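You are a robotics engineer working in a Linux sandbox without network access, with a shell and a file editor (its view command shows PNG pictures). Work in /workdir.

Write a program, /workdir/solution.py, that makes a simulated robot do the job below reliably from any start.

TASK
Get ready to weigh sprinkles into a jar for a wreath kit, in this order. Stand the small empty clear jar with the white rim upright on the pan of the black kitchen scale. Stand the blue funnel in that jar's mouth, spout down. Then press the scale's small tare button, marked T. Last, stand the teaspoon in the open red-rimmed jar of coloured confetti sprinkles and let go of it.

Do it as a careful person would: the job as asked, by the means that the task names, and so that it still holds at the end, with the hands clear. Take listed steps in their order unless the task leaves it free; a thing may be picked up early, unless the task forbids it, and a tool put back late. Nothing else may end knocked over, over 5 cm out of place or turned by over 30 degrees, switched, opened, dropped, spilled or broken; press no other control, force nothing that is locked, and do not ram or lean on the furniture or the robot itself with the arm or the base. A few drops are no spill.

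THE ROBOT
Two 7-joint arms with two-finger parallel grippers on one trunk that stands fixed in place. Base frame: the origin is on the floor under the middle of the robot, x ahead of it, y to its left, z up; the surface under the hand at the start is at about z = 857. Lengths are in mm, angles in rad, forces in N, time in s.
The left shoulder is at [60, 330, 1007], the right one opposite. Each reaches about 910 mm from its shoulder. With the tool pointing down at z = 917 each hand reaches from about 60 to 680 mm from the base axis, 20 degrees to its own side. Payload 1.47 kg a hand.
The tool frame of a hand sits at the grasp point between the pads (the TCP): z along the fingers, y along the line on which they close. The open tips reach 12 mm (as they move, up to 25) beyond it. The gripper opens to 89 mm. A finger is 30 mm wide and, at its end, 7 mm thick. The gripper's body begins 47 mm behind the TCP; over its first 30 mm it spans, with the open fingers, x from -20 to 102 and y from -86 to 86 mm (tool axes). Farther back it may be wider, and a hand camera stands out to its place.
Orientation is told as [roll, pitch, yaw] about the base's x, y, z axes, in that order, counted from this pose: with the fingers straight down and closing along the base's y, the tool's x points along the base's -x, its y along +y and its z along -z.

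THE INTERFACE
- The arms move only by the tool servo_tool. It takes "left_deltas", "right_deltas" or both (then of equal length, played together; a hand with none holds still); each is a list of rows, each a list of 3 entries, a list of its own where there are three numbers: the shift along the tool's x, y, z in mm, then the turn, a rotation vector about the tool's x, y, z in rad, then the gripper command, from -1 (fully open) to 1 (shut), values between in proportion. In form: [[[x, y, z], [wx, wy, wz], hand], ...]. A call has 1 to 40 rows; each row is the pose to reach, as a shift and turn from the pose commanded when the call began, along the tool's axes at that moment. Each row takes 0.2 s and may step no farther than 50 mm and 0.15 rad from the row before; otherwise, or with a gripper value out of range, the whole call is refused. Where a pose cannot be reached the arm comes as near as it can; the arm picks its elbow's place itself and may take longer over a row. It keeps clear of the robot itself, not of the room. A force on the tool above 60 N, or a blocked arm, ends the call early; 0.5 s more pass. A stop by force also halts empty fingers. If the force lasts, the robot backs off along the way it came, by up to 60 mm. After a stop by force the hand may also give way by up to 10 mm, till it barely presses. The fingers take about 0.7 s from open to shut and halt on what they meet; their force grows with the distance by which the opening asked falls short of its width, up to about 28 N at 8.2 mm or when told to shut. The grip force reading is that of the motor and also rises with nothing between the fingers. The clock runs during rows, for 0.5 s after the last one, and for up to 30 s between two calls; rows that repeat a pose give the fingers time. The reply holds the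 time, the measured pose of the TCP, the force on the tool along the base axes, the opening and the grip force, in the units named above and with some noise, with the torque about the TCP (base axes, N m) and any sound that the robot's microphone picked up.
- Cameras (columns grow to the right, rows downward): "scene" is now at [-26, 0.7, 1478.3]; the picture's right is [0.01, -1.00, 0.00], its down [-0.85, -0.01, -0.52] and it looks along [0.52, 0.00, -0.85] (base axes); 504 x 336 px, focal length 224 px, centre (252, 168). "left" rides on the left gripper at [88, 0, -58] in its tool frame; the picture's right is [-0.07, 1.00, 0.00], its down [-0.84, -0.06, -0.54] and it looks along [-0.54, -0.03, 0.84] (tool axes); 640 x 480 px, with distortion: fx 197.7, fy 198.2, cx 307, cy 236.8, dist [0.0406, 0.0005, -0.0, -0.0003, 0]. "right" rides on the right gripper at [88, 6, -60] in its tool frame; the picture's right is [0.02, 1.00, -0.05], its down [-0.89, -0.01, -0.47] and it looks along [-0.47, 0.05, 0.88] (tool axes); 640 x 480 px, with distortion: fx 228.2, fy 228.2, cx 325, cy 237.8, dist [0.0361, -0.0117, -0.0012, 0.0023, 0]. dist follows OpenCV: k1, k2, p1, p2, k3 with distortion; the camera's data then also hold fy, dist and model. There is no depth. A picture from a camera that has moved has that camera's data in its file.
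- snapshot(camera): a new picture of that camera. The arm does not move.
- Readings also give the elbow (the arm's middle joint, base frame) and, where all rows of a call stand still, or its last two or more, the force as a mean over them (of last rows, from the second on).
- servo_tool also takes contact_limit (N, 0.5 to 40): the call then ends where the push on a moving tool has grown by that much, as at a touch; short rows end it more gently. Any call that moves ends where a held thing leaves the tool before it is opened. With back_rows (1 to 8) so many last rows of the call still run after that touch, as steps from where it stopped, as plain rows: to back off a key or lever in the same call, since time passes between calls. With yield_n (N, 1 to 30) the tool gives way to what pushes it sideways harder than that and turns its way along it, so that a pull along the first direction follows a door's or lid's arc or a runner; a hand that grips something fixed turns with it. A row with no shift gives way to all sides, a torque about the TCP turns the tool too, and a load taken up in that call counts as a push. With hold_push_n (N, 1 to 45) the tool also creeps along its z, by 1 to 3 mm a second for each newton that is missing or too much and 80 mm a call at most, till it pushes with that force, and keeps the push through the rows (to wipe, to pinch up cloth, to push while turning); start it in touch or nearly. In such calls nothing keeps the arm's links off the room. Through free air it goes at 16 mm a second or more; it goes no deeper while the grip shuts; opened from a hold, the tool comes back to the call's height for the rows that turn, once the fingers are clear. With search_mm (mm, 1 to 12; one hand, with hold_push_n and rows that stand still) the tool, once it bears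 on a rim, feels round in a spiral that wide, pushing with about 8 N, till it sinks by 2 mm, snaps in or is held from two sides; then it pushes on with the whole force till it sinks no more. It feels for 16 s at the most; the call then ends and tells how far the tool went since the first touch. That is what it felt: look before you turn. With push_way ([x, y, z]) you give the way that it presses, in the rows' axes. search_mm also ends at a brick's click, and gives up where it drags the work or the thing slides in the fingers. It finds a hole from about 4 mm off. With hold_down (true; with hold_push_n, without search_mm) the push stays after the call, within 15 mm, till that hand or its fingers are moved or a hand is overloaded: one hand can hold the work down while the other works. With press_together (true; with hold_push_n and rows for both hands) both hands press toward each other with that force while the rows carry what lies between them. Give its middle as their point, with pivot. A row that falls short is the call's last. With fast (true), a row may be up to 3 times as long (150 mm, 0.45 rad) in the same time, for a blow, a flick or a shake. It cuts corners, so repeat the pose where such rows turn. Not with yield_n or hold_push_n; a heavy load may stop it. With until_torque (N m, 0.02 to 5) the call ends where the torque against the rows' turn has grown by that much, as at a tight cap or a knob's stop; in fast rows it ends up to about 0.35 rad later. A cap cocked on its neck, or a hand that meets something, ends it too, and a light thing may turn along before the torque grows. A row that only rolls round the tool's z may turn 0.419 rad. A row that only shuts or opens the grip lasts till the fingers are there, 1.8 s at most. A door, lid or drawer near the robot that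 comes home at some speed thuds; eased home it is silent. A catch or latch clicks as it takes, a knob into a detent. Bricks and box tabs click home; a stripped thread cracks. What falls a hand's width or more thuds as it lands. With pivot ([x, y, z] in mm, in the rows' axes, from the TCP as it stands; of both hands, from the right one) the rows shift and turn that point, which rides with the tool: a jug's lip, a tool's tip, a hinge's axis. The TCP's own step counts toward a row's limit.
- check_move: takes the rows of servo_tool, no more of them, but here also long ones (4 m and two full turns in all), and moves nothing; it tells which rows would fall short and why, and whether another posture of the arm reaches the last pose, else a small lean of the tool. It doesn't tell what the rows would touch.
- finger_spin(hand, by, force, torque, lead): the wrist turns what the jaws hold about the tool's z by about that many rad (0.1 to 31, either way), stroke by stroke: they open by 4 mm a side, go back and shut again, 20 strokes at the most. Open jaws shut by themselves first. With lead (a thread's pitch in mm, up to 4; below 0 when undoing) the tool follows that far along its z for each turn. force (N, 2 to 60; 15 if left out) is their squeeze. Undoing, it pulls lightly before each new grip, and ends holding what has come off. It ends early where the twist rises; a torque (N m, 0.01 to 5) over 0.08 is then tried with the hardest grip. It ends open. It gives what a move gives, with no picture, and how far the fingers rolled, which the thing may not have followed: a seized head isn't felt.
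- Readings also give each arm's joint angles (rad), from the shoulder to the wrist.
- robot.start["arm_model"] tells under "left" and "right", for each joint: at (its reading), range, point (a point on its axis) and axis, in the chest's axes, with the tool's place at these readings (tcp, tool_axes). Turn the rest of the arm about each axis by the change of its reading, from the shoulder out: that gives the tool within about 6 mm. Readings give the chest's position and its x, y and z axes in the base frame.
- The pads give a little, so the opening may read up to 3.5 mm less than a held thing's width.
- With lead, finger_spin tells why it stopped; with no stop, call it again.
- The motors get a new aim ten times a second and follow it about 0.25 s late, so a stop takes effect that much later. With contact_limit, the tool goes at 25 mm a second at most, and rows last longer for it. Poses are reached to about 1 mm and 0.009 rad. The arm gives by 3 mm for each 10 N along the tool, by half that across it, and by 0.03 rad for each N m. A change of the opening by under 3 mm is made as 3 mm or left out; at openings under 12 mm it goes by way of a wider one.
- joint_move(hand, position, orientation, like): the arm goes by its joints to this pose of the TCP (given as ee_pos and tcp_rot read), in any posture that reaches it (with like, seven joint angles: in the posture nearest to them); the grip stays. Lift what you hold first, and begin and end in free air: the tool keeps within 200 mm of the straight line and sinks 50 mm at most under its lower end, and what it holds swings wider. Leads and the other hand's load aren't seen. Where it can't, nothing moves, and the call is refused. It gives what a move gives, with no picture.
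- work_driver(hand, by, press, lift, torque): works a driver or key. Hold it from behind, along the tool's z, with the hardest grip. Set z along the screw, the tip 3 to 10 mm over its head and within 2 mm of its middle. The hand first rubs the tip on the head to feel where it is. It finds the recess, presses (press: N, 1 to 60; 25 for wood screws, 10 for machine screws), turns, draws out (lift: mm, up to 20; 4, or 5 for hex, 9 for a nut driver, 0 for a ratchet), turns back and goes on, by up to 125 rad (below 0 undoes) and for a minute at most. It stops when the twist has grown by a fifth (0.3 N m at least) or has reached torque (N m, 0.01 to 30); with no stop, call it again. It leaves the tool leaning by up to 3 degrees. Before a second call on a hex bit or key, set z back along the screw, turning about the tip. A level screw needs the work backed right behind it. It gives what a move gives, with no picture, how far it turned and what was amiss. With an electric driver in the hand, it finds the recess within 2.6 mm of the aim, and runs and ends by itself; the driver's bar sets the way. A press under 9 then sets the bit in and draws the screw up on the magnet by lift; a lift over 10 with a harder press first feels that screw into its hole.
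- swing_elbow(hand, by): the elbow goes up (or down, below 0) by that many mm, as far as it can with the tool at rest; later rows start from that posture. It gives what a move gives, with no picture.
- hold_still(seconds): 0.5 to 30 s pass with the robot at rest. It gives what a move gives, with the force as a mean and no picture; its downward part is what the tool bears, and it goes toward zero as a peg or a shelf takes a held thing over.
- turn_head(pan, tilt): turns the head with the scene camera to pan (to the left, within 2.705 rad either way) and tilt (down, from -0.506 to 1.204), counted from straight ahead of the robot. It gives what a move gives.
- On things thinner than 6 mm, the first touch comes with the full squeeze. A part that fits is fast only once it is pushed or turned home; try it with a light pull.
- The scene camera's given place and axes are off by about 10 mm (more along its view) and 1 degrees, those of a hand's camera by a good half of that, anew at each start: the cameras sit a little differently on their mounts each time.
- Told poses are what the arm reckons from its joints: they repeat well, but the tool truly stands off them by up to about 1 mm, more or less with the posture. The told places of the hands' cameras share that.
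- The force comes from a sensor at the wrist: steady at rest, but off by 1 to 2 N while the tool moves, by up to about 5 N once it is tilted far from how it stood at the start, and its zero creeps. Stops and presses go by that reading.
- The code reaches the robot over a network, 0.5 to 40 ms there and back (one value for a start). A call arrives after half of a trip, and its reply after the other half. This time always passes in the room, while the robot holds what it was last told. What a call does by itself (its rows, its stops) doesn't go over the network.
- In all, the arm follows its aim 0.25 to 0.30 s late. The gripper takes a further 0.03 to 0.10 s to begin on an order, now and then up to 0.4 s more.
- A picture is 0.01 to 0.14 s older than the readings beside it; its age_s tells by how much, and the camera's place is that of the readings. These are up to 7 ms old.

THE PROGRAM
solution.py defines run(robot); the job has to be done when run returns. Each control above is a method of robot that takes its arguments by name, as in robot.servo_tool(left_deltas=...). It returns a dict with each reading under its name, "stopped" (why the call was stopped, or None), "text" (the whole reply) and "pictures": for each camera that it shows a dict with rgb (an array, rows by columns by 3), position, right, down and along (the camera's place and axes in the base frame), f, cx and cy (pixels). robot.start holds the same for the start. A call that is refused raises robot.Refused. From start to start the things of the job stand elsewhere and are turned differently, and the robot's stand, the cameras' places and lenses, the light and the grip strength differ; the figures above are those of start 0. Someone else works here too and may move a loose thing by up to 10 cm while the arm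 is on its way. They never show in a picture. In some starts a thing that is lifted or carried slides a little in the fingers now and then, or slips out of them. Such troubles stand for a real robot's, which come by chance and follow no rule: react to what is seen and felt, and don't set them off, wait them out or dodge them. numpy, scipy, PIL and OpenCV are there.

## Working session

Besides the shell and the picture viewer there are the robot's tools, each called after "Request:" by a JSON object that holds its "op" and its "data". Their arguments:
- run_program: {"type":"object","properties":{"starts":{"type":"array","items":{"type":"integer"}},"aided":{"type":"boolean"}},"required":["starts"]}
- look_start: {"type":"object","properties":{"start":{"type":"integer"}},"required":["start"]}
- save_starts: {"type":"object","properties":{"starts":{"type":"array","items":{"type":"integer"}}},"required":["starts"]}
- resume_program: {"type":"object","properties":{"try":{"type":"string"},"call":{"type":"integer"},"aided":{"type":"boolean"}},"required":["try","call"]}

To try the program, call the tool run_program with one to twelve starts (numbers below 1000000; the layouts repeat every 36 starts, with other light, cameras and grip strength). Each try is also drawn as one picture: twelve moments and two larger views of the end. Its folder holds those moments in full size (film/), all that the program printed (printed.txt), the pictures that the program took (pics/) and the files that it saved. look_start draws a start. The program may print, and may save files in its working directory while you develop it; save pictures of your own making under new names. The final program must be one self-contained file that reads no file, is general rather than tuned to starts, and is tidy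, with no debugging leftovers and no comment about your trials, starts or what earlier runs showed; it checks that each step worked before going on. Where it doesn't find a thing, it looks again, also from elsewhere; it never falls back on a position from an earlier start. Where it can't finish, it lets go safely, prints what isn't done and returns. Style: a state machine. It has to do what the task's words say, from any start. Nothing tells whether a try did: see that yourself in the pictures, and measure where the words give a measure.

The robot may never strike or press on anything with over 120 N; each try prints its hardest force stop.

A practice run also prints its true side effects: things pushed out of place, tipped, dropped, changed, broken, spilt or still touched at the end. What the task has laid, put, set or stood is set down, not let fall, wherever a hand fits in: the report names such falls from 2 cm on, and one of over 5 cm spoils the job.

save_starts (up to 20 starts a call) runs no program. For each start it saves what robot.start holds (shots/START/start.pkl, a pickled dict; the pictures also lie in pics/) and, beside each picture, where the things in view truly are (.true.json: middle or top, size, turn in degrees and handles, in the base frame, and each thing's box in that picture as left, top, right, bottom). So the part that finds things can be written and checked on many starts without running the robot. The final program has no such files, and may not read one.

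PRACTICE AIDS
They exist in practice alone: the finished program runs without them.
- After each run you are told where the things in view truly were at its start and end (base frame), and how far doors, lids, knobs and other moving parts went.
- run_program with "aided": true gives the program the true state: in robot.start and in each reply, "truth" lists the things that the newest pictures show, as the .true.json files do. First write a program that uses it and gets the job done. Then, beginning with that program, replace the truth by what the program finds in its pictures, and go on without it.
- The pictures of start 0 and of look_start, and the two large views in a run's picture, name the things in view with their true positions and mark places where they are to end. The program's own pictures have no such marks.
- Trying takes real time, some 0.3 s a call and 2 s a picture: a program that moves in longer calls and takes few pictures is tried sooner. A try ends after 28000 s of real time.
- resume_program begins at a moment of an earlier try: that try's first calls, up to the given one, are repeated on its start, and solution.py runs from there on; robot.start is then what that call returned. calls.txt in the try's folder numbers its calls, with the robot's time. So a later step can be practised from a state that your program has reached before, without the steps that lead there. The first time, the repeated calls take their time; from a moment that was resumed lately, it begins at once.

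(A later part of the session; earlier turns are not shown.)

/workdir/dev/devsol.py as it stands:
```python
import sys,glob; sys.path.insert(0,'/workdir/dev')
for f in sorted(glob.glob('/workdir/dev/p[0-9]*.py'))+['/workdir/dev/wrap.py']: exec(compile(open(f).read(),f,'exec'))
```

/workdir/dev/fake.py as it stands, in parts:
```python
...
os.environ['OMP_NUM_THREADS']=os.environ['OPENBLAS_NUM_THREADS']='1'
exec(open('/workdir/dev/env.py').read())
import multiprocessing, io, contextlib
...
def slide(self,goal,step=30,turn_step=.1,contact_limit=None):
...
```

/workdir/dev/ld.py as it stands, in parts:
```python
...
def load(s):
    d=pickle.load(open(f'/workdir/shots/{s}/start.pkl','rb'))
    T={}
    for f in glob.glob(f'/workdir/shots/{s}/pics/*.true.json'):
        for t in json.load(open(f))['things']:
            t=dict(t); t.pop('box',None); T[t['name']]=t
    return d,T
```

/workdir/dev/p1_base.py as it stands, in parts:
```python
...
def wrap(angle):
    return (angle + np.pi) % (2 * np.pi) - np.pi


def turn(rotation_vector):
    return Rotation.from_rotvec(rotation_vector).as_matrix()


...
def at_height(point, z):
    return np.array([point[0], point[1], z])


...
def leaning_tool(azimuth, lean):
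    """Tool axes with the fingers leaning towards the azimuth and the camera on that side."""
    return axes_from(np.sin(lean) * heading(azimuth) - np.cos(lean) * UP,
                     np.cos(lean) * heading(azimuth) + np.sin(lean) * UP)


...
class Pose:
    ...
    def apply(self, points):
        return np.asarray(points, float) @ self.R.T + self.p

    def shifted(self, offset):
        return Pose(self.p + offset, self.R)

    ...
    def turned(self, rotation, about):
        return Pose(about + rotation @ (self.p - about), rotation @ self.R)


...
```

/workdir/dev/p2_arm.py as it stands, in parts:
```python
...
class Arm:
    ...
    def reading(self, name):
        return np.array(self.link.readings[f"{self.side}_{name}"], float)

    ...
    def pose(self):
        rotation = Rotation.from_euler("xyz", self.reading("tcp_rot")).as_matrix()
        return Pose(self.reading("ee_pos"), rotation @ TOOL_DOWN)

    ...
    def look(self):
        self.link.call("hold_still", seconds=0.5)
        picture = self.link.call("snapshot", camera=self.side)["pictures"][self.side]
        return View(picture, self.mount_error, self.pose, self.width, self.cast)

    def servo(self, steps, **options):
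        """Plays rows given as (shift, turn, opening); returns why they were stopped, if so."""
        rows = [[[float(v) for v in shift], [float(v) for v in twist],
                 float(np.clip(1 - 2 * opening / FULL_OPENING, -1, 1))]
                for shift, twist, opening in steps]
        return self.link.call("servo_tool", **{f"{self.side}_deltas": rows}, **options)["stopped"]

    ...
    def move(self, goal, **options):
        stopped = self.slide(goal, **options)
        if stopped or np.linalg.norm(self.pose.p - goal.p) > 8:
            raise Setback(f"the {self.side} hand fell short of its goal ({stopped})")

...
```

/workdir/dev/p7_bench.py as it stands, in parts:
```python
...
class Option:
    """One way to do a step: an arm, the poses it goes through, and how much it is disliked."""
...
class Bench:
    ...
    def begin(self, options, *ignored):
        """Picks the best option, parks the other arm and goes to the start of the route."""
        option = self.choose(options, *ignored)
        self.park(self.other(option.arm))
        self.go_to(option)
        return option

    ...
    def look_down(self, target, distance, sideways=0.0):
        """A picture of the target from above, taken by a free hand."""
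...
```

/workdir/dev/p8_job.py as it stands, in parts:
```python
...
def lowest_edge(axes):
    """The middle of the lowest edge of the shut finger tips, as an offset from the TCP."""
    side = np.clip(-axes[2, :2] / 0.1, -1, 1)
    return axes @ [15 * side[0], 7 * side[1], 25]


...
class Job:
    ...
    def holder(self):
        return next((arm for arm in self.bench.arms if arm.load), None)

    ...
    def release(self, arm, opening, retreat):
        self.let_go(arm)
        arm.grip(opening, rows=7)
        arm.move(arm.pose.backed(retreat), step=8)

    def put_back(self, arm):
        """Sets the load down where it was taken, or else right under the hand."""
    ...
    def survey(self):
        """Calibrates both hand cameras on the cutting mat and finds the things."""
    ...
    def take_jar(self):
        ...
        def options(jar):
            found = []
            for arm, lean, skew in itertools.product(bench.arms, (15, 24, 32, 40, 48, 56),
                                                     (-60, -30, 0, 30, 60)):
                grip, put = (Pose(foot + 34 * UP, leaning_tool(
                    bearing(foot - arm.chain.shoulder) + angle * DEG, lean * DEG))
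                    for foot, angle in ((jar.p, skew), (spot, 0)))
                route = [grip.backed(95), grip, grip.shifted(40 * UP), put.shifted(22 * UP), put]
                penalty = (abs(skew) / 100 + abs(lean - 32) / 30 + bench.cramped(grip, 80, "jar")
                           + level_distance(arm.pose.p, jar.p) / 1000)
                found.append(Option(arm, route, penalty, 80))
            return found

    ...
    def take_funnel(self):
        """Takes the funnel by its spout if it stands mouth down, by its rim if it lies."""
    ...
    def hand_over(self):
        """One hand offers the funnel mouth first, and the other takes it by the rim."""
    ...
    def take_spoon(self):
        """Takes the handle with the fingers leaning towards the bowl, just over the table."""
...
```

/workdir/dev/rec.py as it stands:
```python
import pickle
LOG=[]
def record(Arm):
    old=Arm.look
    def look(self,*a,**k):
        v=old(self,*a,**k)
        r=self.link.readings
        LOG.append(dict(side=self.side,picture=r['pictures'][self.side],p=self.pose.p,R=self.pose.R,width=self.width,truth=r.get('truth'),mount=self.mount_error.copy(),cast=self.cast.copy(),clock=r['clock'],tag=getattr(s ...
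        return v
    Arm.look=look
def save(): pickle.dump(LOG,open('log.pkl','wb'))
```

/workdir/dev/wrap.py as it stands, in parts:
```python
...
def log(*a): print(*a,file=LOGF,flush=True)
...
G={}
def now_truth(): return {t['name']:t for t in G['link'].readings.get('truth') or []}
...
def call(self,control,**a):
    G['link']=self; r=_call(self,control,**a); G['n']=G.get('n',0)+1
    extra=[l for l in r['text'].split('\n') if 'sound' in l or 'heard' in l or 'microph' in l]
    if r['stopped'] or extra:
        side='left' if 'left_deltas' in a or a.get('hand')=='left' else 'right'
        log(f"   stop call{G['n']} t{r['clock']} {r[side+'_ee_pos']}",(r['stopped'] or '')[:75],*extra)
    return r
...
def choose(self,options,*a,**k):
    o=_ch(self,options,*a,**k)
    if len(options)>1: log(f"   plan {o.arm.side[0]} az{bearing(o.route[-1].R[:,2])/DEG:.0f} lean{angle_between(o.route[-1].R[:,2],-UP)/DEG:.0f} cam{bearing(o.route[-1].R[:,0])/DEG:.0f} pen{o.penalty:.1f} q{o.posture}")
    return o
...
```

Request:
{"op": "run_program", "data": {"starts": [7,8,9,10,11,12], "aided": true}}

```text
start 7: the program ran to its end; ended at 580 s after 437 calls; force stops 0; side effects: scale was pushed out of place; mesh was pushed out of place; picture: runs/009_start7/film.png
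truly, at the start (base frame, mm): empty kit jar middle [607.0, 334.0, 880.0], turned -68.0 degrees; kitchen scale pan top [609.0, -125.0, 868.0], turned -96.0 degrees; funnel middle [321.0, -375.0, 911.0], turned -91.0 degrees; kitchen scale tare button middle [500.0, -170.0, 869.0], slid to -0.0 (shut 0.0, open 2.0); teaspoon middle [315.0, -114.0, 855.0], turned -42.0 degrees; confetti sprinkles jar middle [263.0, 53.0, 878.0], turned 155.0 degrees; kitchen scale middle [591.0, -123.0, 859.0], turned -96.0 degrees
truly, at the end (base frame, mm): empty kit jar middle [607.0, -216.0, 880.0], turned -122.0 degrees; kitchen scale pan top [556.0, -315.0, 867.0], turned -117.0 degrees; funnel middle [623.0, -217.0, 916.0], turned -2.0 degrees; kitchen scale tare button middle [439.0, -318.0, 869.0], slid to -0.0 (shut 0.0, open 2.0); teaspoon middle [315.0, -114.0, 855.0], turned -42.0 degrees; confetti sprinkles jar middle [263.0, 53.0, 878.0], turned 155.0 degrees; red hat mesh square middle [631.0, -474.0, 876.0], its own corners [[496.0, -494.0, 911.0], [525.0, -556.0, 926.0], [765.0, -451.0, 929.0], [733.0, -382.0, 912.0]], 53% lying open; kitchen scale middle [540.0, -307.0, 858.0], turned -117.0 degrees; left mouse button middle [641.0, 577.0, 874.0], slid to -0.0 (shut 0.0, open 1.0); right mouse button middle [638.0, 605.0, 874.0], slid to -0.0 (shut 0.0, open 1.0); computer mouse middle [668.0, 595.0, 869.0], turned -82.0 degrees
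truly, parts that move: kitchen scale tare button slides from 0 (shut) to 2 (open) mm: -0 at the start, -0 to -0 on the way, -0 at the end; scroll wheel turns from 0 (shut) to 360 (open) degrees: 0 at the start, 0 to 0 on the way, 0 at the end; left mouse button slides from 0 (shut) to 1 (open) mm: -0 at the start, -0 to -0 on the way, -0 at the end; right mouse button slides from 0 (shut) to 1 (open) mm: -0 at the start, -0 to -0 on the way, -0 at the end; wire clip jaw turns from 0 (shut) to 30 (open) degrees: -0 at the start, -0 to -0 on the way, -0 at the end; pliers handle turns from 0 (shut) to 17 (open) degrees: -0 at the start, -0 to -0 on the way, -0 at the end; wire clip jaw turns from 0 (shut) to 30 (open) degrees: -0 at the start, -0 to -0 on the way, -0 at the end; wire clip jaw turns from 0 (shut) to 30 (open) degrees: -0 at the start, -0 to -0 on the way, -0 at the end
PLACE_JAR: the left hand fell short of its goal (stopped in row 7 (left hand): the held thing left the tool; the commanded pose is now the measured one)
PLACE_JAR: the scale is not where it was
PLACE_JAR: the jar is not seen standing on the pan
PLACE_FUNNEL: the jar is not seen on the pan under the funnel
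PLACE_FUNNEL: the jar is not seen on the pan under the funnel
PLACE_FUNNEL: the jar is not seen on the pan under the funnel
PLACE_FUNNEL: the jar is not seen on the pan under the funnel
TAKE_JAR: the jar is nowhere to be seen
TAKE_JAR: the jar is nowhere to be seen
TAKE_JAR: the jar is nowhere to be seen
Not done: stand the empty jar on the scale.
Not done: stand the funnel in the jar.
Not done: press the tare button.
Not done: stand the teaspoon in the sprinkles.

start 8: the program ran to its end; ended at 277 s after 165 calls; force stops 0; side effects: none; picture: runs/009_start8/film.png
truly, at the start (base frame, mm): empty kit jar middle [667.0, 142.0, 891.0], turned -102.0 degrees; kitchen scale pan top [549.0, -149.0, 879.0], turned 167.0 degrees; funnel middle [268.0, -174.0, 922.0], turned 16.0 degrees; kitchen scale tare button middle [519.0, -35.0, 880.0], slid to -0.0 (shut 0.0, open 2.0); teaspoon middle [402.0, 96.0, 866.0], turned 169.0 degrees; confetti sprinkles jar middle [352.0, 20.0, 889.0], turned -42.0 degrees; kitchen scale middle [553.0, -131.0, 870.0], turned 167.0 degrees
truly, at the end (base frame, mm): empty kit jar middle [554.0, -161.0, 909.0], turned -122.0 degrees; kitchen scale pan top [549.0, -149.0, 879.0], turned 167.0 degrees; funnel middle [545.0, -166.0, 946.0], turned -141.0 degrees; kitchen scale tare button middle [519.0, -35.0, 880.0], slid to -0.0 (shut 0.0, open 2.0); teaspoon middle [356.0, -6.0, 927.0], turned 100.0 degrees; confetti sprinkles jar middle [352.0, 20.0, 889.0], turned -42.0 degrees; red hat mesh square middle [599.0, -396.0, 886.0], its own corners [[468.0, -351.0, 922.0], [468.0, -432.0, 937.0], [730.0, -436.0, 940.0], [730.0, -349.0, 923.0]], 54% lying open; mesh square middle [632.0, -572.0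, 886.0], its own corners [[498.0, -537.0, 922.0], [504.0, -617.0, 937.0], [765.0, -603.0, 940.0], [759.0, -517.0, 923.0]], 54% lying open; scroll wheel middle [654.0, 565.0, 882.0], turned to 0.0 degrees (shut 0.0, open 360.0); left mouse button middle [660.0, 551.0, 885.0], slid to -0.0 (shut 0.0, open 1.0); right mouse button middle [658.0, 580.0, 885.0], slid to -0.0 (shut 0.0, open 1.0); computer mouse middle [688.0, 567.0, 879.0], turned -87.0 degrees
truly, parts that move: kitchen scale tare button slides from 0 (shut) to 2 (open) mm: -0 at the start, -0 to 1.9 on the way, -0 at the end; scroll wheel turns from 0 (shut) to 360 (open) degrees: 0 at the start, 0 to 0 on the way, 0 at the end; left mouse button slides from 0 (shut) to 1 (open) mm: -0 at the start, -0 to -0 on the way, -0 at the end; right mouse button slides from 0 (shut) to 1 (open) mm: -0 at the start, -0 to -0 on the way, -0 at the end; wire clip jaw turns from 0 (shut) to 30 (open) degrees: -0 at the start, -0 to -0 on the way, -0 at the end; wire clip jaw turns from 0 (shut) to 30 (open) degrees: -0 at the start, -0 to -0 on the way, -0 at the end; wire clip jaw turns from 0 (shut) to 30 (open) degrees: -0 at the start, -0 to -0 on the way, -0 at the end

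start 9: the program ran to its end; ended at 439 s after 264 calls; force stops 0; side effects: none; picture: runs/009_start9/film.png
truly, at the start (base frame, mm): empty kit jar middle [491.0, 85.0, 898.0], turned 37.0 degrees; kitchen scale pan top [530.0, -196.0, 886.0], turned -19.0 degrees; funnel middle [224.0, -272.0, 929.0], turned -68.0 degrees; kitchen scale tare button middle [549.0, -312.0, 887.0], slid to -0.0 (shut 0.0, open 2.0); teaspoon middle [324.0, -20.0, 873.0], turned -95.0 degrees; confetti sprinkles jar middle [348.0, 212.0, 896.0], turned -119.0 degrees; kitchen scale middle [524.0, -213.0, 877.0], turned -19.0 degrees
truly, at the end (base frame, mm): empty kit jar middle [526.0, -184.0, 916.0], turned -25.0 degrees; kitchen scale pan top [530.0, -196.0, 886.0], turned -19.0 degrees; funnel middle [532.0, -192.0, 953.0], turned -58.0 degrees; kitchen scale tare button middle [549.0, -312.0, 887.0], slid to -0.0 (shut 0.0, open 2.0); teaspoon middle [336.0, 221.0, 941.0], turned -38.0 degrees; confetti sprinkles jar middle [348.0, 212.0, 896.0], turned -119.0 degrees; red hat mesh square middle [554.0, -477.0, 893.0], its own corners [[423.0, -430.0, 929.0], [423.0, -511.0, 945.0], [684.0, -520.0, 947.0], [685.0, -433.0, 930.0]], 54% lying open; mesh square middle [584.0, -654.0, 893.0], its own corners [[450.0, -617.0, 929.0], [455.0, -697.0, 945.0], [717.0, -688.0, 947.0], [712.0, -601.0, 930.0]], 54% lying open; right mouse button middle [628.0, 497.0, 892.0], slid to -0.0 (shut 0.0, open 1.0); left mouse button middle [630.0, 468.0, 892.0], slid to -0.0 (shut 0.0, open 1.0); blue tub lid middle [599.0, 741.0, 925.0], turned -86.0 degrees; computer mouse middle [658.0, 484.0, 887.0], turned -88.0 degrees; snowflake sprinkles tub middle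 [599.0, 741.0, 896.0], turned -86.0 degrees; wire clip middle [672.0, 414.0, 874.0], turned 69.0 degrees; kitchen scale middle [524.0, -213.0, 877.0], turned -19.0 degrees; wire clip jaw middle [671.0, 391.0, 878.0], turned to -0.0 degrees (shut 0.0, open 30.0)
truly, parts that move: kitchen scale tare button slides from 0 (shut) to 2 (open) mm: -0 at the start, -0 to 0.1 on the way, -0 at the end; scroll wheel turns from 0 (shut) to 360 (open) degrees: 0 at the start, 0 to 0 on the way, 0 at the end; right mouse button slides from 0 (shut) to 1 (open) mm: -0 at the start, -0 to -0 on the way, -0 at the end; left mouse button slides from 0 (shut) to 1 (open) mm: -0 at the start, -0 to -0 on the way, -0 at the end; wire clip jaw turns from 0 (shut) to 30 (open) degrees: -0 at the start, -0 to -0 on the way, -0 at the end; wire clip jaw turns from 0 (shut) to 30 (open) degrees: -0 at the start, -0 to -0 on the way, -0 at the end; wire clip jaw turns from 0 (shut) to 30 (open) degrees: -0 at the start, -0 to -0 on the way, -0 at the end
PLACE_JAR: the left hand fell short of its goal (stopped in row 10 (left hand): the held thing left the tool; the commanded pose is now the measured one)
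PLACE_SPOON: the left hand fell short of its goal (stopped in row 7 (left hand): the held thing left the tool; the commanded pose is now the measured one)
PLACE_SPOON: the right hand fell short of its goal (stopped in row 4 (right hand): the held thing left the tool; the commanded pose is now the measured one)

start 10: the program ran to its end; ended at 337 s after 204 calls; force stops 0; side effects: none; picture: runs/009_start10/film.png
truly, at the start (base frame, mm): empty kit jar middle [617.0, 21.0, 886.0], turned -38.0 degrees; kitchen scale pan top [599.0, -155.0, 874.0], turned 20.0 degrees; funnel middle [345.0, -407.0, 916.0], turned -62.0 degrees; kitchen scale tare button middle [687.0, -233.0, 875.0], slid to -0.0 (shut 0.0, open 2.0); teaspoon middle [401.0, -9.0, 861.0], turned 34.0 degrees; confetti sprinkles jar middle [361.0, 339.0, 884.0], turned -68.0 degrees
truly, at the end (base frame, mm): empty kit jar middle [591.0, -149.0, 904.0], turned -52.0 degrees; kitchen scale pan top [599.0, -155.0, 874.0], turned 20.0 degrees; funnel middle [593.0, -158.0, 940.0], turned -80.0 degrees; teaspoon middle [348.0, 362.0, 923.0], turned -61.0 degrees; confetti sprinkles jar middle [361.0, 339.0, 884.0], turned -68.0 degrees; scroll wheel middle [647.0, 548.0, 877.0], turned to 0.0 degrees (shut 0.0, open 360.0); left mouse button middle [653.0, 534.0, 880.0], slid to -0.0 (shut 0.0, open 1.0); right mouse button middle [650.0, 563.0, 880.0], slid to -0.0 (shut 0.0, open 1.0); red hat mesh square middle [652.0, -415.0, 881.0], its own corners [[518.0, -378.0, 917.0], [523.0, -459.0, 932.0], [785.0, -447.0, 934.0], [779.0, -360.0, 918.0]], 54% lying open; computer mouse middle [680.0, 552.0, 874.0], turned -83.0 degrees
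truly, parts that move: kitchen scale tare button slides from 0 (shut) to 2 (open) mm: -0 at the start, -0 to 2 on the way, -0 at the end; scroll wheel turns from 0 (shut) to 360 (open) degrees: 0 at the start, 0 to 0 on the way, 0 at the end; left mouse button slides from 0 (shut) to 1 (open) mm: -0 at the start, -0 to -0 on the way, -0 at the end; right mouse button slides from 0 (shut) to 1 (open) mm: -0 at the start, -0 to -0 on the way, -0 at the end; wire clip jaw turns from 0 (shut) to 30 (open) degrees: -0 at the start, -0 to -0 on the way, -0 at the end
TAKE_SPOON: the fingers shut to 0 mm, which is not the spoon

start 11: the program ran to its end; ended at 302 s after 190 calls; force stops 0; side effects: none; picture: runs/009_start11/film.png
truly, at the start (base frame, mm): empty kit jar middle [552.0, 232.0, 884.0], turned -12.0 degrees; kitchen scale pan top [575.0, -78.0, 872.0], turned 174.0 degrees; funnel middle [336.0, -130.0, 914.0], turned -59.0 degrees; kitchen scale tare button middle [531.0, 31.0, 873.0], slid to -0.0 (shut 0.0, open 2.0); teaspoon middle [243.0, 152.0, 859.0], turned -131.0 degrees; confetti sprinkles jar middle [367.0, 412.0, 882.0], turned -97.0 degrees; kitchen scale middle [577.0, -60.0, 863.0], turned 174.0 degrees; red hat mesh square middle [642.0, -309.0, 879.0], its own corners [[506.0, -284.0, 915.0], [518.0, -364.0, 930.0], [778.0, -331.0, 932.0], [765.0, -245.0, 916.0]], 54% lying open; mesh petal middle [803.0, 16.0, 878.0], its own corners [[798.0, 95.0, 873.0], [799.0, -59.0, 883.0], [809.0, -59.0, 888.0], [805.0, 95.0, 873.0]], 61% lying open
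truly, at the end (base frame, mm): empty kit jar middle [581.0, -90.0, 902.0], turned -40.0 degrees; kitchen scale pan top [575.0, -78.0, 872.0], turned 174.0 degrees; funnel middle [586.0, -99.0, 938.0], turned -59.0 degrees; kitchen scale tare button middle [531.0, 31.0, 873.0], slid to -0.0 (shut 0.0, open 2.0); teaspoon middle [243.0, 152.0, 859.0], turned -131.0 degrees; confetti sprinkles jar middle [367.0, 412.0, 882.0], turned -97.0 degrees; left mouse button middle [566.0, 636.0, 878.0], slid to -0.0 (shut 0.0, open 1.0); right mouse button middle [561.0, 664.0, 878.0], slid to -0.0 (shut 0.0, open 1.0); computer mouse middle [592.0, 656.0, 872.0], turned -78.0 degrees; wooden dowel middle [628.0, 707.0, 870.0], turned 160.0 degrees; mesh square middle [700.0, -479.0, 879.0], its own corners [[562.0, -464.0, 915.0], [580.0, -542.0, 930.0], [837.0, -491.0, 932.0], [818.0, -406.0, 916.0]], 54% lying open
truly, parts that move: kitchen scale tare button slides from 0 (shut) to 2 (open) mm: -0 at the start, -0 to 0.7 on the way, -0 at the end; left mouse button slides from 0 (shut) to 1 (open) mm: -0 at the start, -0 to -0 on the way, -0 at the end; scroll wheel turns from 0 (shut) to 360 (open) degrees: 0 at the start, 0 to 0 on the way, 0 at the end; right mouse button slides from 0 (shut) to 1 (open) mm: -0 at the start, -0 to -0 on the way, -0 at the end; wire clip jaw turns from 0 (shut) to 30 (open) degrees: -0 at the start, -0 to -0 on the way, -0 at the end; wire clip jaw turns from 0 (shut) to 30 (open) degrees: -0 at the start, -0 to -0 on the way, -0 at the end; wire clip jaw turns from 0 (shut) to 30 (open) degrees: -0 at the start, -0 to -0 on the way, -0 at the end; wire clip jaw turns from 0 (shut) to 30 (open) degrees: -0 at the start, -0 to -0 on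 the way, -0 at the end
TAKE_SPOON: no clear way to do the step is in reach
TAKE_SPOON: no clear way to do the step is in reach
TAKE_SPOON: no clear way to do the step is in reach
TAKE_SPOON: no clear way to do the step is in reach
TAKE_SPOON: no clear way to do the step is in reach
TAKE_SPOON: no clear way to do the step is in reach
TAKE_SPOON: no clear way to do the step is in reach
Not done: stand the teaspoon in the sprinkles.

start 12: the program ran to its end; ended at 337 s after 194 calls; force stops 0; side effects: none; picture: runs/009_start12/film.png
truly, at the start (base frame, mm): empty kit jar middle [702.0, 221.0, 898.0], turned 87.0 degrees; kitchen scale pan top [603.0, -205.0, 886.0], turned 154.0 degrees; funnel middle [363.0, -345.0, 928.0], turned 91.0 degrees; kitchen scale tare button middle [599.0, -88.0, 887.0], slid to -0.0 (shut 0.0, open 2.0); teaspoon middle [350.0, 13.0, 873.0], turned -53.0 degrees; confetti sprinkles jar middle [356.0, 314.0, 896.0], turned -28.0 degrees; kitchen scale middle [611.0, -189.0, 877.0], turned 154.0 degrees; blue tub lid middle [699.0, 773.0, 924.0], turned -86.0 degrees
truly, at the end (base frame, mm): empty kit jar middle [606.0, -219.0, 916.0], turned 52.0 degrees; kitchen scale pan top [603.0, -205.0, 886.0], turned 154.0 degrees; funnel middle [607.0, -208.0, 952.0], turned 94.0 degrees; kitchen scale tare button middle [599.0, -87.0, 887.0], slid to -0.0 (shut 0.0, open 2.0); teaspoon middle [360.0, 339.0, 933.0], turned -97.0 degrees; confetti sprinkles jar middle [356.0, 314.0, 896.0], turned -29.0 degrees; red hat mesh square middle [636.0, -445.0, 893.0], its own corners [[506.0, -396.0, 929.0], [504.0, -477.0, 944.0], [766.0, -489.0, 946.0], [768.0, -402.0, 930.0]], 54% lying open; mesh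 square middle [663.0, -622.0, 893.0], its own corners [[530.0, -583.0, 929.0], [533.0, -663.0, 944.0], [795.0, -658.0, 946.0], [792.0, -571.0, 930.0]], 54% lying open
truly, parts that move: kitchen scale tare button slides from 0 (shut) to 2 (open) mm: -0 at the start, -0 to 1.3 on the way, -0 at the end; wire clip jaw turns from 0 (shut) to 30 (open) degrees: -0 at the start, -0 to -0 on the way, -0 at the end; wire clip jaw turns from 0 (shut) to 30 (open) degrees: -0 at the start, -0 to -0 on the way, -0 at the end; left mouse button slides from 0 (shut) to 1 (open) mm: -0 at the start, -0 to -0 on the way, -0 at the end; wire clip jaw turns from 0 (shut) to 30 (open) degrees: -0 at the start, -0 to -0 on the way, -0 at the end; right mouse button slides from 0 (shut) to 1 (open) mm: -0 at the start, -0 to -0 on the way, -0 at the end; pliers handle turns from 0 (shut) to 17 (open) degrees: -0 at the start, -0 to -0 on the way, -0 at the end; wire clip jaw turns from 0 (shut) to 30 (open) degrees: -0 at the start, -0 to -0 on the way, -0 at the end
TARE: the fingers did not meet the button
```

```bash
cd /workdir; grep -v "plan\|zero\|fit 0.00" runs/009_start7/log.txt | head -42 | cut -c1-170
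```

```text
SURVEY t0.0 call0
   table 848.1 scale[ 591.4 -124.4  859.1] jar[606.5 334.5 880.1] funnel[ 319.9 -375.3  910.5] sprinkles[262.8  53.9 878.1] spoon[ 312.5 -111.3  855.3]
TAKE_JAR t63.5 call51
   look#12 l [556.7 334.  965.2] w80.0 Fz0.0 
     update moved 0.4 score 1.82 jar@[606.1 334.4 880.1] err[-0.9  0.4  0.1] tilt0
PLACE_JAR t90.6 call58
   stop call60 t94.1 [609.2, 214.3, 925.8] stopped in row 7 (left hand): the held thing left the tool; the commanded p
  SETBACK the left hand fell short of its goal (stopped in row 7 (left hand): the held thing left the tool; the commanded pose is now the measured one)
RECOVER t94.1 call60
PLACE_JAR t94.1 call60
   look#13 l [ 620.  -119.   926.3] w40.5 Fz0.5 jar@[ 620.  -118.5  922.5] err[ 1.  -0.5 41.5] tilt1 inhand[-24.9   0.1  37.9]
     update moved 92.5 score 1.00 scale@[ 574.3 -214.9  859.1] err[1.3 4.1 1.1] tilt1
  SETBACK the scale is not where it was
RECOVER t100.3 call64
PLACE_JAR t100.3 call64
   look#14 l [ 603.3 -215.4  926.2] w40.5 Fz-0.7 jar@[ 603.4 -214.9  922.4] err[ 1.4  0.1 42.4] tilt1 inhand[-25.2   0.6  38.7]
     update moved inf score 0.76 scale@[ 574.3 -214.9  859.1] err[34.3 92.1  1.1] tilt1
   stop call69 t105.7 [603.4, -215.3, 926.2] stopped in row 4 (left hand): the force on the tool changed by as much as w
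   look#15 l [ 566.  -178.4 1011. ] w79.5 Fz-0.8 
     jar_on_pan False sure 1.82 jar@[ 602.7 -214.1  880.1] err[-0.3 -0.1  0.1] tilt0
  SETBACK the jar is not seen standing on the pan
RECOVER t113.6 call73
REVIEW t120.0 call77
   look#16 r [ 570.6 -222.2 1157. ] w88.8 Fz0.2 
     jar_on_pan False sure 1.82 jar@[ 602.4 -215.2  880.1] err[-0.6 -1.2  0.1] tilt0
   look#17 r [ 608.5 -168.5 1152.4] w88.8 Fz0.3 
     jar_on_pan True sure 1.78 jar@[ 604.5 -209.   898.1] err[ 1.5  5.  18.1] tilt0
   look#18 r [ 628.1 -259.3 1152.1] w88.8 Fz0.0 
     jar_on_pan False sure 1.82 jar@[ 602.2 -215.1  880.1] err[-0.8 -1.1  0.1] tilt0
TAKE_FUNNEL t134.4 call89
   look#19 r [ 311.3 -311.9 1013.6] w88.8 Fz0.2 
     update moved 1.2 score 1.32 funnel@[ 321.  -374.9  910.9] err[ 0.   0.1 -0.1] tilt0
HAND_OVER t146.1 call95
   look#20 r [ 350.  -317.7  949.9] w16.8 Fz0.1 funnel@[ 333.6 -276.2  945.3] err[  4.6 -12.2  -2.7] tilt98 inhand[-30.9   1.5  48.7]
   look#21 l [ 300.8 -179.2 1061. ] w44.8 Fz-1.8 
     fit 0.69 tilt97.1 tip[ 350.7 -321.6  952.7] funnel@[ 328.6 -262.3  950.7] err[-0.4  1.7  2.7] tilt98
PLACE_FUNNEL t178.5 call112
   look#22 l [ 315.1 -216.  1021.9] w8.0 Fz-1.5 funnel@[ 328.2 -262.5  951.5] err[-0.8  1.5  2.5] tilt99 inhand[ -2.6 -26.4  84.3]
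     fit 0.92 tilt98.3 tip[ 350.2 -324.1  948.3] funnel@[ 329.  -264.5  947.6] err[-0.  -0.5 -1.4] tilt99
   look#23 l [ 561.4 -176.5 1055. ] w6.5 Fz-1.1 funnel@[ 610.7 -220.9  994.5] err[ 4.7 -3.9 -1.5] tilt178 inhand[ -2.4 -22.6  81.2]
     fit 0.85 tilt178.1 tip[ 598.  -211.3  932.6] funnel@[ 607.8 -218.1  994.7] err[ 1.8 -1.1 -1.3] tilt178
     jar_on_pan False sure 1.59 jar@[ 603.2 -214.4  880.1] err[ 0.2 -0.4  0.1] tilt0
```

```bash
cd /workdir; grep -v "plan\|fit \|jar_on_pan" runs/009_start9/log.txt | cut -c1-150 | awk '/^REVIEW/{r=1} /^[A-Z]/&&!/^REVIEW/{r=0} !(r&&/look#|update/)'; echo ==10;  grep -A5 "^TAKE_SPOON" runs/009_start10/log.txt | cut -c1-150; echo ==12; grep -A8 "^TARE" runs/009_start12/log.txt | cut -c1-150; echo == 11; sed -n 2p runs/009_start11/log.txt; grep -c . /tmp/fake.txt; grep "FAIL\| of " /tmp/fake.txt | cut -c1-220;  tail -1 /tmp/fake2.txt
```

```text
SURVEY t0.0 call0
   table 866.4 scale[ 524.2 -213.   877.4] jar[491.2  85.6 898.4] funnel[ 223.7 -272.1  929.1] sprinkles[347.9 212.4 896.4] spoon[323.  -21.6 873.6]
TAKE_JAR t63.1 call51
   look#12 l [447.5 110.6 982.9] w80.0 Fz0.0 
     update moved 0.9 score 1.20 jar@[490.4  85.2 898.4] err[-0.6  0.2  0.4] tilt0
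PLACE_JAR t90.2 call58
   stop call60 t94.3 [514.6, -97.4, 942.5] stopped in row 10 (left hand): the held thing left the tool; the commanded 
  SETBACK the left hand fell short of its goal (stopped in row 10 (left hand): the held thing left the tool; the commanded pose is now the measured on
RECOVER t94.3 call60
REVIEW t101.6 call64
     zero True
     zero None
     zero True
TAKE_JAR t115.4 call75
   look#16 r [ 489.1 -110.5 1065.6] w88.8 Fz0.0 
   look#17 r [474.2 -96.1 982.8] w80.0 Fz-0.2 
     update moved 0.3 score 1.40 jar@[497.7 -51.  898.4] err[-0.3  0.   0.4] tilt0
PLACE_JAR t134.7 call87
   look#18 r [ 525.5 -183.5  944.5] w50.4 Fz0.0 jar@[ 525.4 -183.8  940.3] err[0.4 0.2 0.3] tilt0 inhand[-2.9  0.4  3.5]
     update moved inf score 0.47 scale@[ 524.2 -213.   877.4] err[ 0.2 -0.   0.4] tilt0
   stop call92 t143.4 [526.4, -183.2, 920.6] stopped in row 15 (right hand): the force on the tool changed by as much as
   look#19 r [ 475.7 -199.  1005.3] w80.0 Fz-0.4 
TAKE_FUNNEL t151.2 call96
   look#20 r [ 210.4 -210.6 1031.9] w88.8 Fz0.5 
     update moved 1.2 score 1.31 funnel@[ 224.6 -271.3  929.5] err[0.6 0.7 0.5] tilt0
HAND_OVER t166.9 call104
   look#21 r [ 330.6 -249.5  967.3] w17.2 Fz-0.3 funnel@[ 332.4 -205.2  963.8] err[-0.6 -3.2 -0.2] tilt97 inhand[-23.7  -2.7  41.3]
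   look#22 l [ 330.6 -104.9 1080.4] w45.2 Fz0.0 
PLACE_FUNNEL t199.1 call121
   look#23 l [ 330.7 -151.3 1038.2] w6.4 Fz-0.3 funnel@[ 332.9 -201.3  968.5] err[-1.1  1.7  2.5] tilt97 inhand[  2.9 -26.5  84.8]
   look#24 l [ 487.1 -142.8 1092. ] w6.4 Fz-0.8 funnel@[ 532.1 -191.4 1030.9] err[-3.9  3.6  0.9] tilt176 inhand[  0.  -31.1  89.4]
   look#25 l [ 483.9 -141.9 1097.3] w6.4 Fz-0.4 funnel@[ 530.6 -191.2 1030.9] err[ 0.6 -0.2 -0.1] tilt180 inhand[  0.2 -31.2  89.2]
   look#26 l [ 483.6 -142.5 1057.1] w6.4 Fz-0.6 funnel@[ 530.  -191.7  990.4] err[ 0.   0.3 -0.6] tilt180 inhand[  0.2 -31.7  89.3]
   stop call136 t225.0 [483.6, -142.8, 1018.4] stopped in row 21 (left hand): the force on the tool changed by as much as 
   look#27 l [ 483.6 -142.8 1018.4] w6.4 Fz0.2 funnel@[ 530.8 -192.1  952.1] err[-0.2  0.9 -0.9] tilt179 inhand[  0.4 -32.5  89.4]
   look#28 l [ 461.7 -119.6 1080.7] w30.0 Fz-0.3 
TARE t231.9 call142
   look#29 r [ 549.3 -312.5  974.7] w0.0 Fz0.3 
     update moved 0.0 score 1.68 scale@[ 524.2 -213.   877.4] err[ 0.2 -0.   0.4] tilt0
   stop call152 t250.5 [549.3, -313.2, 912.4] stopped in row 19 (right hand): the force on the tool changed by as much as heard: click
   look#30 r [ 548.8 -312.9  972.9] w0.0 Fz-0.1 
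     zero None
REVIEW t253.5 call155
     zero True
     handle 0.13
TAKE_SPOON t265.1 call164
   look#33 l [325.7  14.4 975.4] w40.0 Fz-0.3 
     update moved 3.0 score 1.24 spoon@[322.6 -21.7 873.6] err[-1.4 -1.7  0.6] tilt0
   stop call171 t278.7 [324.3, 14.3, 895.4] stopped in row 16 (left hand): the force on the tool changed by as much as 
PLACE_SPOON t282.5 call173
   stop call174 t284.1 [324.2, 14.5, 966.9] stopped in row 7 (left hand): the held thing left the tool; the commanded p
  SETBACK the left hand fell short of its goal (stopped in row 7 (left hand): the held thing left the tool; the commanded pose is now the measured one
RECOVER t284.1 call174
REVIEW t291.5 call178
     zero None
     zero None
     zero True
     handle 0.17
TAKE_SPOON t311.3 call194
   look#38 l [ 305.2    2.2 1065. ] w88.8 Fz-0.5 
   look#39 r [317.2  36.2 975.4] w40.0 Fz0.5 
     update moved 4.3 score 1.25 spoon@[321.   -2.9 873.6] err[-0.  -2.9 -0.4] tilt13
   stop call208 t340.5 [318.0, 32.7, 895.0] stopped in row 18 (right hand): the force on the tool changed by as much as
PLACE_SPOON t344.3 call210
   stop call212 t347.7 [317.0, 32.8, 1063.7] stopped in row 4 (right hand): the held thing left the tool; the commanded 
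  SETBACK the right hand fell short of its goal (stopped in row 4 (right hand): the held thing left the tool; the commanded pose is now the measured o
RECOVER t347.7 call212
REVIEW t355.7 call215
     zero True
     handle 0.15
TAKE_SPOON t363.8 call222
   look#42 l [ 321.4   27.1 1066.2] w88.8 Fz-0.5 
   look#43 r [272.4  61.3 975.9] w40.0 Fz0.5 
     update moved 4.8 score 1.22 spoon@[270.5  26.5 873.6] err[ 1.5  3.5 -0.4] tilt176
   stop call235 t388.5 [276.8, 62.0, 895.2] stopped in row 17 (right hand): the force on the tool changed by as much as
PLACE_SPOON t392.3 call237
   look#44 r [ 353.3  206.7 1054.9] w8.5 Fz0.2 spoon@[ 339.6  218.3 1016.2] err[-0.4  0.3  3.2] tilt95 inhand[16.6 -0.1 42.2]
     update moved 2.5 score 2.00 sprinkles@[349.2 210.9 896.4] err[ 1.2 -1.1  0.4] tilt0
   stop call246 t411.9 [346.4, 213.3, 982.7] stopped in row 16 (right hand): the force on the tool changed by as much as
REVIEW t416.7 call248
     zero True
     handle 0.33
     handle 0.49
     handle 0.93
END jar[526.0, -184.0, 916.0] tilt0 funnel[532.0, -192.0, 953.0] tilt180 spoon[336.0, 221.0, 941.0] tilt105 sprinkles[348.0, 212.0, 896.0] tilt0 scale
==10
TAKE_SPOON t231.2 call146
   plan l az34 lean38 cam34 pen0.0 q[ 1.1  0.1  0.   2.  -0.7  1.2  2.1]
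   look#29 l [368.9 -28.7 963.7] w40.0 Fz-0.5 
     update moved 1.1 score 1.25 spoon@[398.7  -8.3 861.1] err[-2.3  0.7  0.1] tilt0
   stop call153 t245.2 [368.7, -28.2, 882.9] stopped in row 16 (left hand): the force on the tool changed by as much as 
  SETBACK the fingers shut to 0 mm, which is not the spoon
--
TAKE_SPOON t266.9 call167
   plan l az33 lean38 cam33 pen0.2 q[ 1.1  0.1  0.   2.1 -0.7  1.2  2. ]
   look#32 l [368.5 -27.  962.9] w40.0 Fz-0.5 
     update moved 118.6 score 1.16 spoon@[367.6  91.3 861.1] err[0.6 1.3 0.1] tilt13
   plan l az19 lean38 cam19 pen0.2 q[ 1.  -0.4  0.1  2.6 -0.8  1.   1.8]
   look#33 l [334.6  80.3 963.6] w40.0 Fz-0.6 
==12
TARE t190.8 call114
   plan r az-27 lean18 cam63 pen0.9 q[ 0.6  0.3 -0.1  1.7 -0.3  1.  -0.4]
   look#24 r [597.6 -87.4 974.7] w0.0 Fz-0.4 
     update moved 0.0 score 1.64 scale@[ 610.7 -189.   876.9] err[-0.3  0.  -0.1] tilt0
   stop call124 t211.8 [597.6, -86.9, 912.0] stopped in row 20 (right hand): the force on the tool changed by as much as
REVIEW t213.7 call125
   plan r az13 lean25 cam13 pen0.1 q[ 0.2 -0.1  0.   1.7 -0.   1.1  0. ]
   look#25 r [ 581.1 -209.6 1175. ] w88.7 Fz-0.5 
     jar_on_pan False sure 0.44 jar@[ 606.1 -218.2  915.9] err[ 0.1  0.8 -0.1] tilt0
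--
TARE t236.2 call143
   plan r az-27 lean18 cam63 pen0.9 q[ 0.6  0.3 -0.1  1.7 -0.3  1.  -0.4]
   look#29 r [598.  -87.5 974.2] w0.0 Fz-0.5 
     update moved 0.0 score 1.63 scale@[ 610.7 -189.   876.9] err[-0.3  0.  -0.1] tilt0
   stop call151 t253.0 [598.2, -86.6, 910.2]  heard: click
  SETBACK the fingers did not meet the button
RECOVER t253.0 call151
REVIEW t262.0 call155
   plan r az13 lean25 cam13 pen0.4 q[ 0.2 -0.1  0.   1.7 -0.   1.1  0. ]
== 11
   table 852.2 scale[577.  -60.3 863.2] jar[551.6 231.8 884.2] funnel[ 336.4 -130.   914.8] sprinkles[367.5 411.3 882.2] spoon[ 574.7 -179.6  859.4]
1
195 of 195
98 of 100
```

```bash
cd /workdir; cat > dev/x3.py <<'E'
def run(robot):
  try:
    job=Job(robot); b=job.bench; job.survey()
    G['state']='x'
    button=b.things['scale'].apply(BUTTON); ax=leaning_tool(-27*DEG,18*DEG)@turn(-90*DEG*UP); press=Pose(button-lowest_edge(ax),ax)
    arm=b.begin([Option(b.right,[press.shifted(60*UP),press],0,0.0)]).arm
    arm.move(press.shifted(3*UP)); d=ax.T@-UP
    for k in range(12):
        arm.servo([(d*1.0,np.zeros(3),0)]*3); b.link.call('snapshot',camera='right')
        t=now_truth().get('kitchen scale tare button'); log(k,round(arm.pose.p[2]-press.p[2],1),arm.reading('force'),t and t['now'],[x for x in b.link.readings if 'hear' in x or 'sound' in x])
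    arm.slide(press.shifted(60*UP))
    def views(tag,p):
        G['state']=tag
        for d,sw in ((290,0),(290,60*DEG),(340,-60*DEG)): b.look_down(at_height(p,b.table)+(0 if d<300 else np.array([-60,60,0])),d,sw)
    def lay(arm,goal):
        o=b.choose([Option(arm,[arm.pose,arm.pose.shifted(50*UP),g.shifted(50*UP),g]) for g in goal],from_here=True)
        for p in o.route[1:3]: arm.move(p,step=15)
        arm.slide(o.route[3].shifted(-15*UP),step=2,contact_limit=3); job.release(arm,arm.width+25,60)
    job.take_spoon(); arm=job.holder(); sp=b.things['spoon'].p
    lay(arm,[arm.pose.shifted(at_height([505,40]-sp[:2],0))]); views('spoon_mat',[505,40])
    job.take_funnel(); job.hand_over(); arm=job.holder(); p=(arm.pose@arm.load.grasp).p; job.put_back(arm); views('funnel_lying',p)
    job.take_jar(); arm=job.holder(); j=b.things['jar'].apply([0,0,30])
    g=arm.pose.turned(turn(-90*DEG*arm.pose.R[:,1]),j); to=np.array([560,230,b.table+28])
    lay(arm,[g.shifted(to-j).turned(turn(a*DEG*UP),to) for a in range(-90,91,30)]); views('jar_lying',to)
  finally: rec.save()
E
cat > solution.py <<'E'
import sys,glob; sys.path.insert(0,'/workdir/dev')
for f in sorted(glob.glob('/workdir/dev/p[0-9]*.py'))+['/workdir/dev/wrap.py','/workdir/dev/x3.py']: exec(compile(open(f).read().replace("(15, 24, 32, 40, 48, 56)","(60,)"),f,'exec'))
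E
```

```text
(no output)
```

Request:
{"op": "run_program", "data": {"starts": [12], "aided": true}}

```text
start 12: the program crashed; ended at 215 s after 147 calls; force stops 0; side effects: none; picture: runs/010_start12/film.png
truly, at the start (base frame, mm): empty kit jar middle [702.0, 221.0, 898.0], turned 87.0 degrees; kitchen scale pan top [603.0, -205.0, 886.0], turned 154.0 degrees; funnel middle [363.0, -345.0, 928.0], turned 91.0 degrees; kitchen scale tare button middle [599.0, -88.0, 887.0], slid to -0.0 (shut 0.0, open 2.0); teaspoon middle [350.0, 13.0, 873.0], turned -53.0 degrees; confetti sprinkles jar middle [356.0, 314.0, 896.0], turned -28.0 degrees; kitchen scale middle [611.0, -189.0, 877.0], turned 154.0 degrees; blue tub lid middle [699.0, 773.0, 924.0], turned -86.0 degrees
truly, at the end (base frame, mm): empty kit jar middle [702.0, 221.0, 898.0], turned 87.0 degrees; kitchen scale pan top [603.0, -205.0, 886.0], turned 154.0 degrees; funnel middle [316.0, -338.0, 903.0], turned -173.0 degrees; kitchen scale tare button middle [599.0, -88.0, 887.0], slid to -0.0 (shut 0.0, open 2.0); teaspoon middle [508.0, 40.0, 874.0], turned -49.0 degrees; confetti sprinkles jar middle [356.0, 314.0, 896.0], turned -28.0 degrees; kitchen scale middle [611.0, -189.0, 877.0], turned 154.0 degrees; red hat mesh square middle [636.0, -445.0, 893.0], its own corners [[506.0, -396.0, 929.0], [504.0, -477.0, 944.0], [766.0, -489.0, 946.0], [768.0, -402.0, 930.0]], 54% lying open; mesh square middle [663.0, -622.0, 893.0], its own corners [[530.0, -583.0, 929.0], [533.0, -663.0, 944.0], [795.0, -658.0, 946.0], [792.0, -571.0, 930.0]], 54% lying open
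truly, parts that move: kitchen scale tare button slides from 0 (shut) to 2 (open) mm: -0 at the start, -0 to 0.6 on the way, -0 at the end; wire clip jaw turns from 0 (shut) to 30 (open) degrees: -0 at the start, -0 to -0 on the way, -0 at the end; wire clip jaw turns from 0 (shut) to 30 (open) degrees: -0 at the start, -0 to -0 on the way, -0 at the end; left mouse button slides from 0 (shut) to 1 (open) mm: -0 at the start, -0 to -0 on the way, -0 at the end; wire clip jaw turns from 0 (shut) to 30 (open) degrees: -0 at the start, -0 to -0 on the way, -0 at the end; right mouse button slides from 0 (shut) to 1 (open) mm: -0 at the start, -0 to -0 on the way, -0 at the end
rn self._answer()
           ~~~~~~~~~~~~^^
Refused: it found no way there; nothing moved

The above exception was the direct cause of the following exception:

Traceback (most recent call last):
  File "/workdir/dev/x3.py", line 21, in run
    job.take_funnel(); job.hand_over(); arm=job.holder(); p=(arm.pose@arm.load.grasp).p; job.put_back(arm); views('funnel_lying',p)
                                                                                                            ~~~~~^^^^^^^^^^^^^^^^^^
  File "/workdir/dev/x3.py", line 14, in views
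    for d,sw in ((290,0),(290,60*DEG),(340,-60*DEG)): b.look_down(at_height(p,b.table)+(0 if d<300 else np.array([-60,60,0])),d,sw)
                                                      ~~~~~~~~~~~^^^^^^^^^^^^^^^^^^^^^^^^^^^^^^^^^^^^^^^^^^^^^^^^^^^^^^^^^^^^^^^^^^
  File "/workdir/dev/p7_bench.py", line 190, in look_down
    return self.begin(options).arm.look()
           ~~~~~~~~~~^^^^^^^^^
  File "/workdir/dev/p7_bench.py", line 176, in begin
    self.park(self.other(option.arm))
    ~~~~~~~~~^^^^^^^^^^^^^^^^^^^^^^^^
  File "/workdir/dev/p7_bench.py", line 163, in park
    self.go_to(self.parking[arm])
    ~~~~~~~~~~^^^^^^^^^^^^^^^^^^^
  File "/workdir/dev/p7_bench.py", line 154, in go_to
    self.swing_over(arm, *self.overhead(arm, goal, option.posture))
    ~~~~~~~~~~~~~~~^^^^^^^^^^^^^^^^^^^^^^^^^^^^^^^^^^^^^^^^^^^^^^^^
  File "/workdir/dev/p7_bench.py", line 134, in swing_over
    arm.swing_to(pose, posture)
    ~~~~~~~~~~~~^^^^^^^^^^^^^^^
  File "/workdir/dev/wrap.py", line 51, in sw
    try: return _sw(self,*a)
                ~~~^^^^^^^^^
  File "/workdir/dev/p2_arm.py", line 155, in swing_to
    reply = self.link.call("joint_move", hand=self.side, position=goal.p.tolist(),
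  File "/workdir/dev/wrap.py", line 24, in call
    G['link']=self; r=_call(self,control,**a); G['n']=G.get('n',0)+1
                      ~~~~~^^^^^^^^^^^^^^^^^^
  File "/workdir/dev/p2_arm.py", line 71, in call
    raise Setback(f"{control} was refused: {refusal}") from refusal
<run_path>.Setback: joint_move was refused: it found no way there; nothing moved
```

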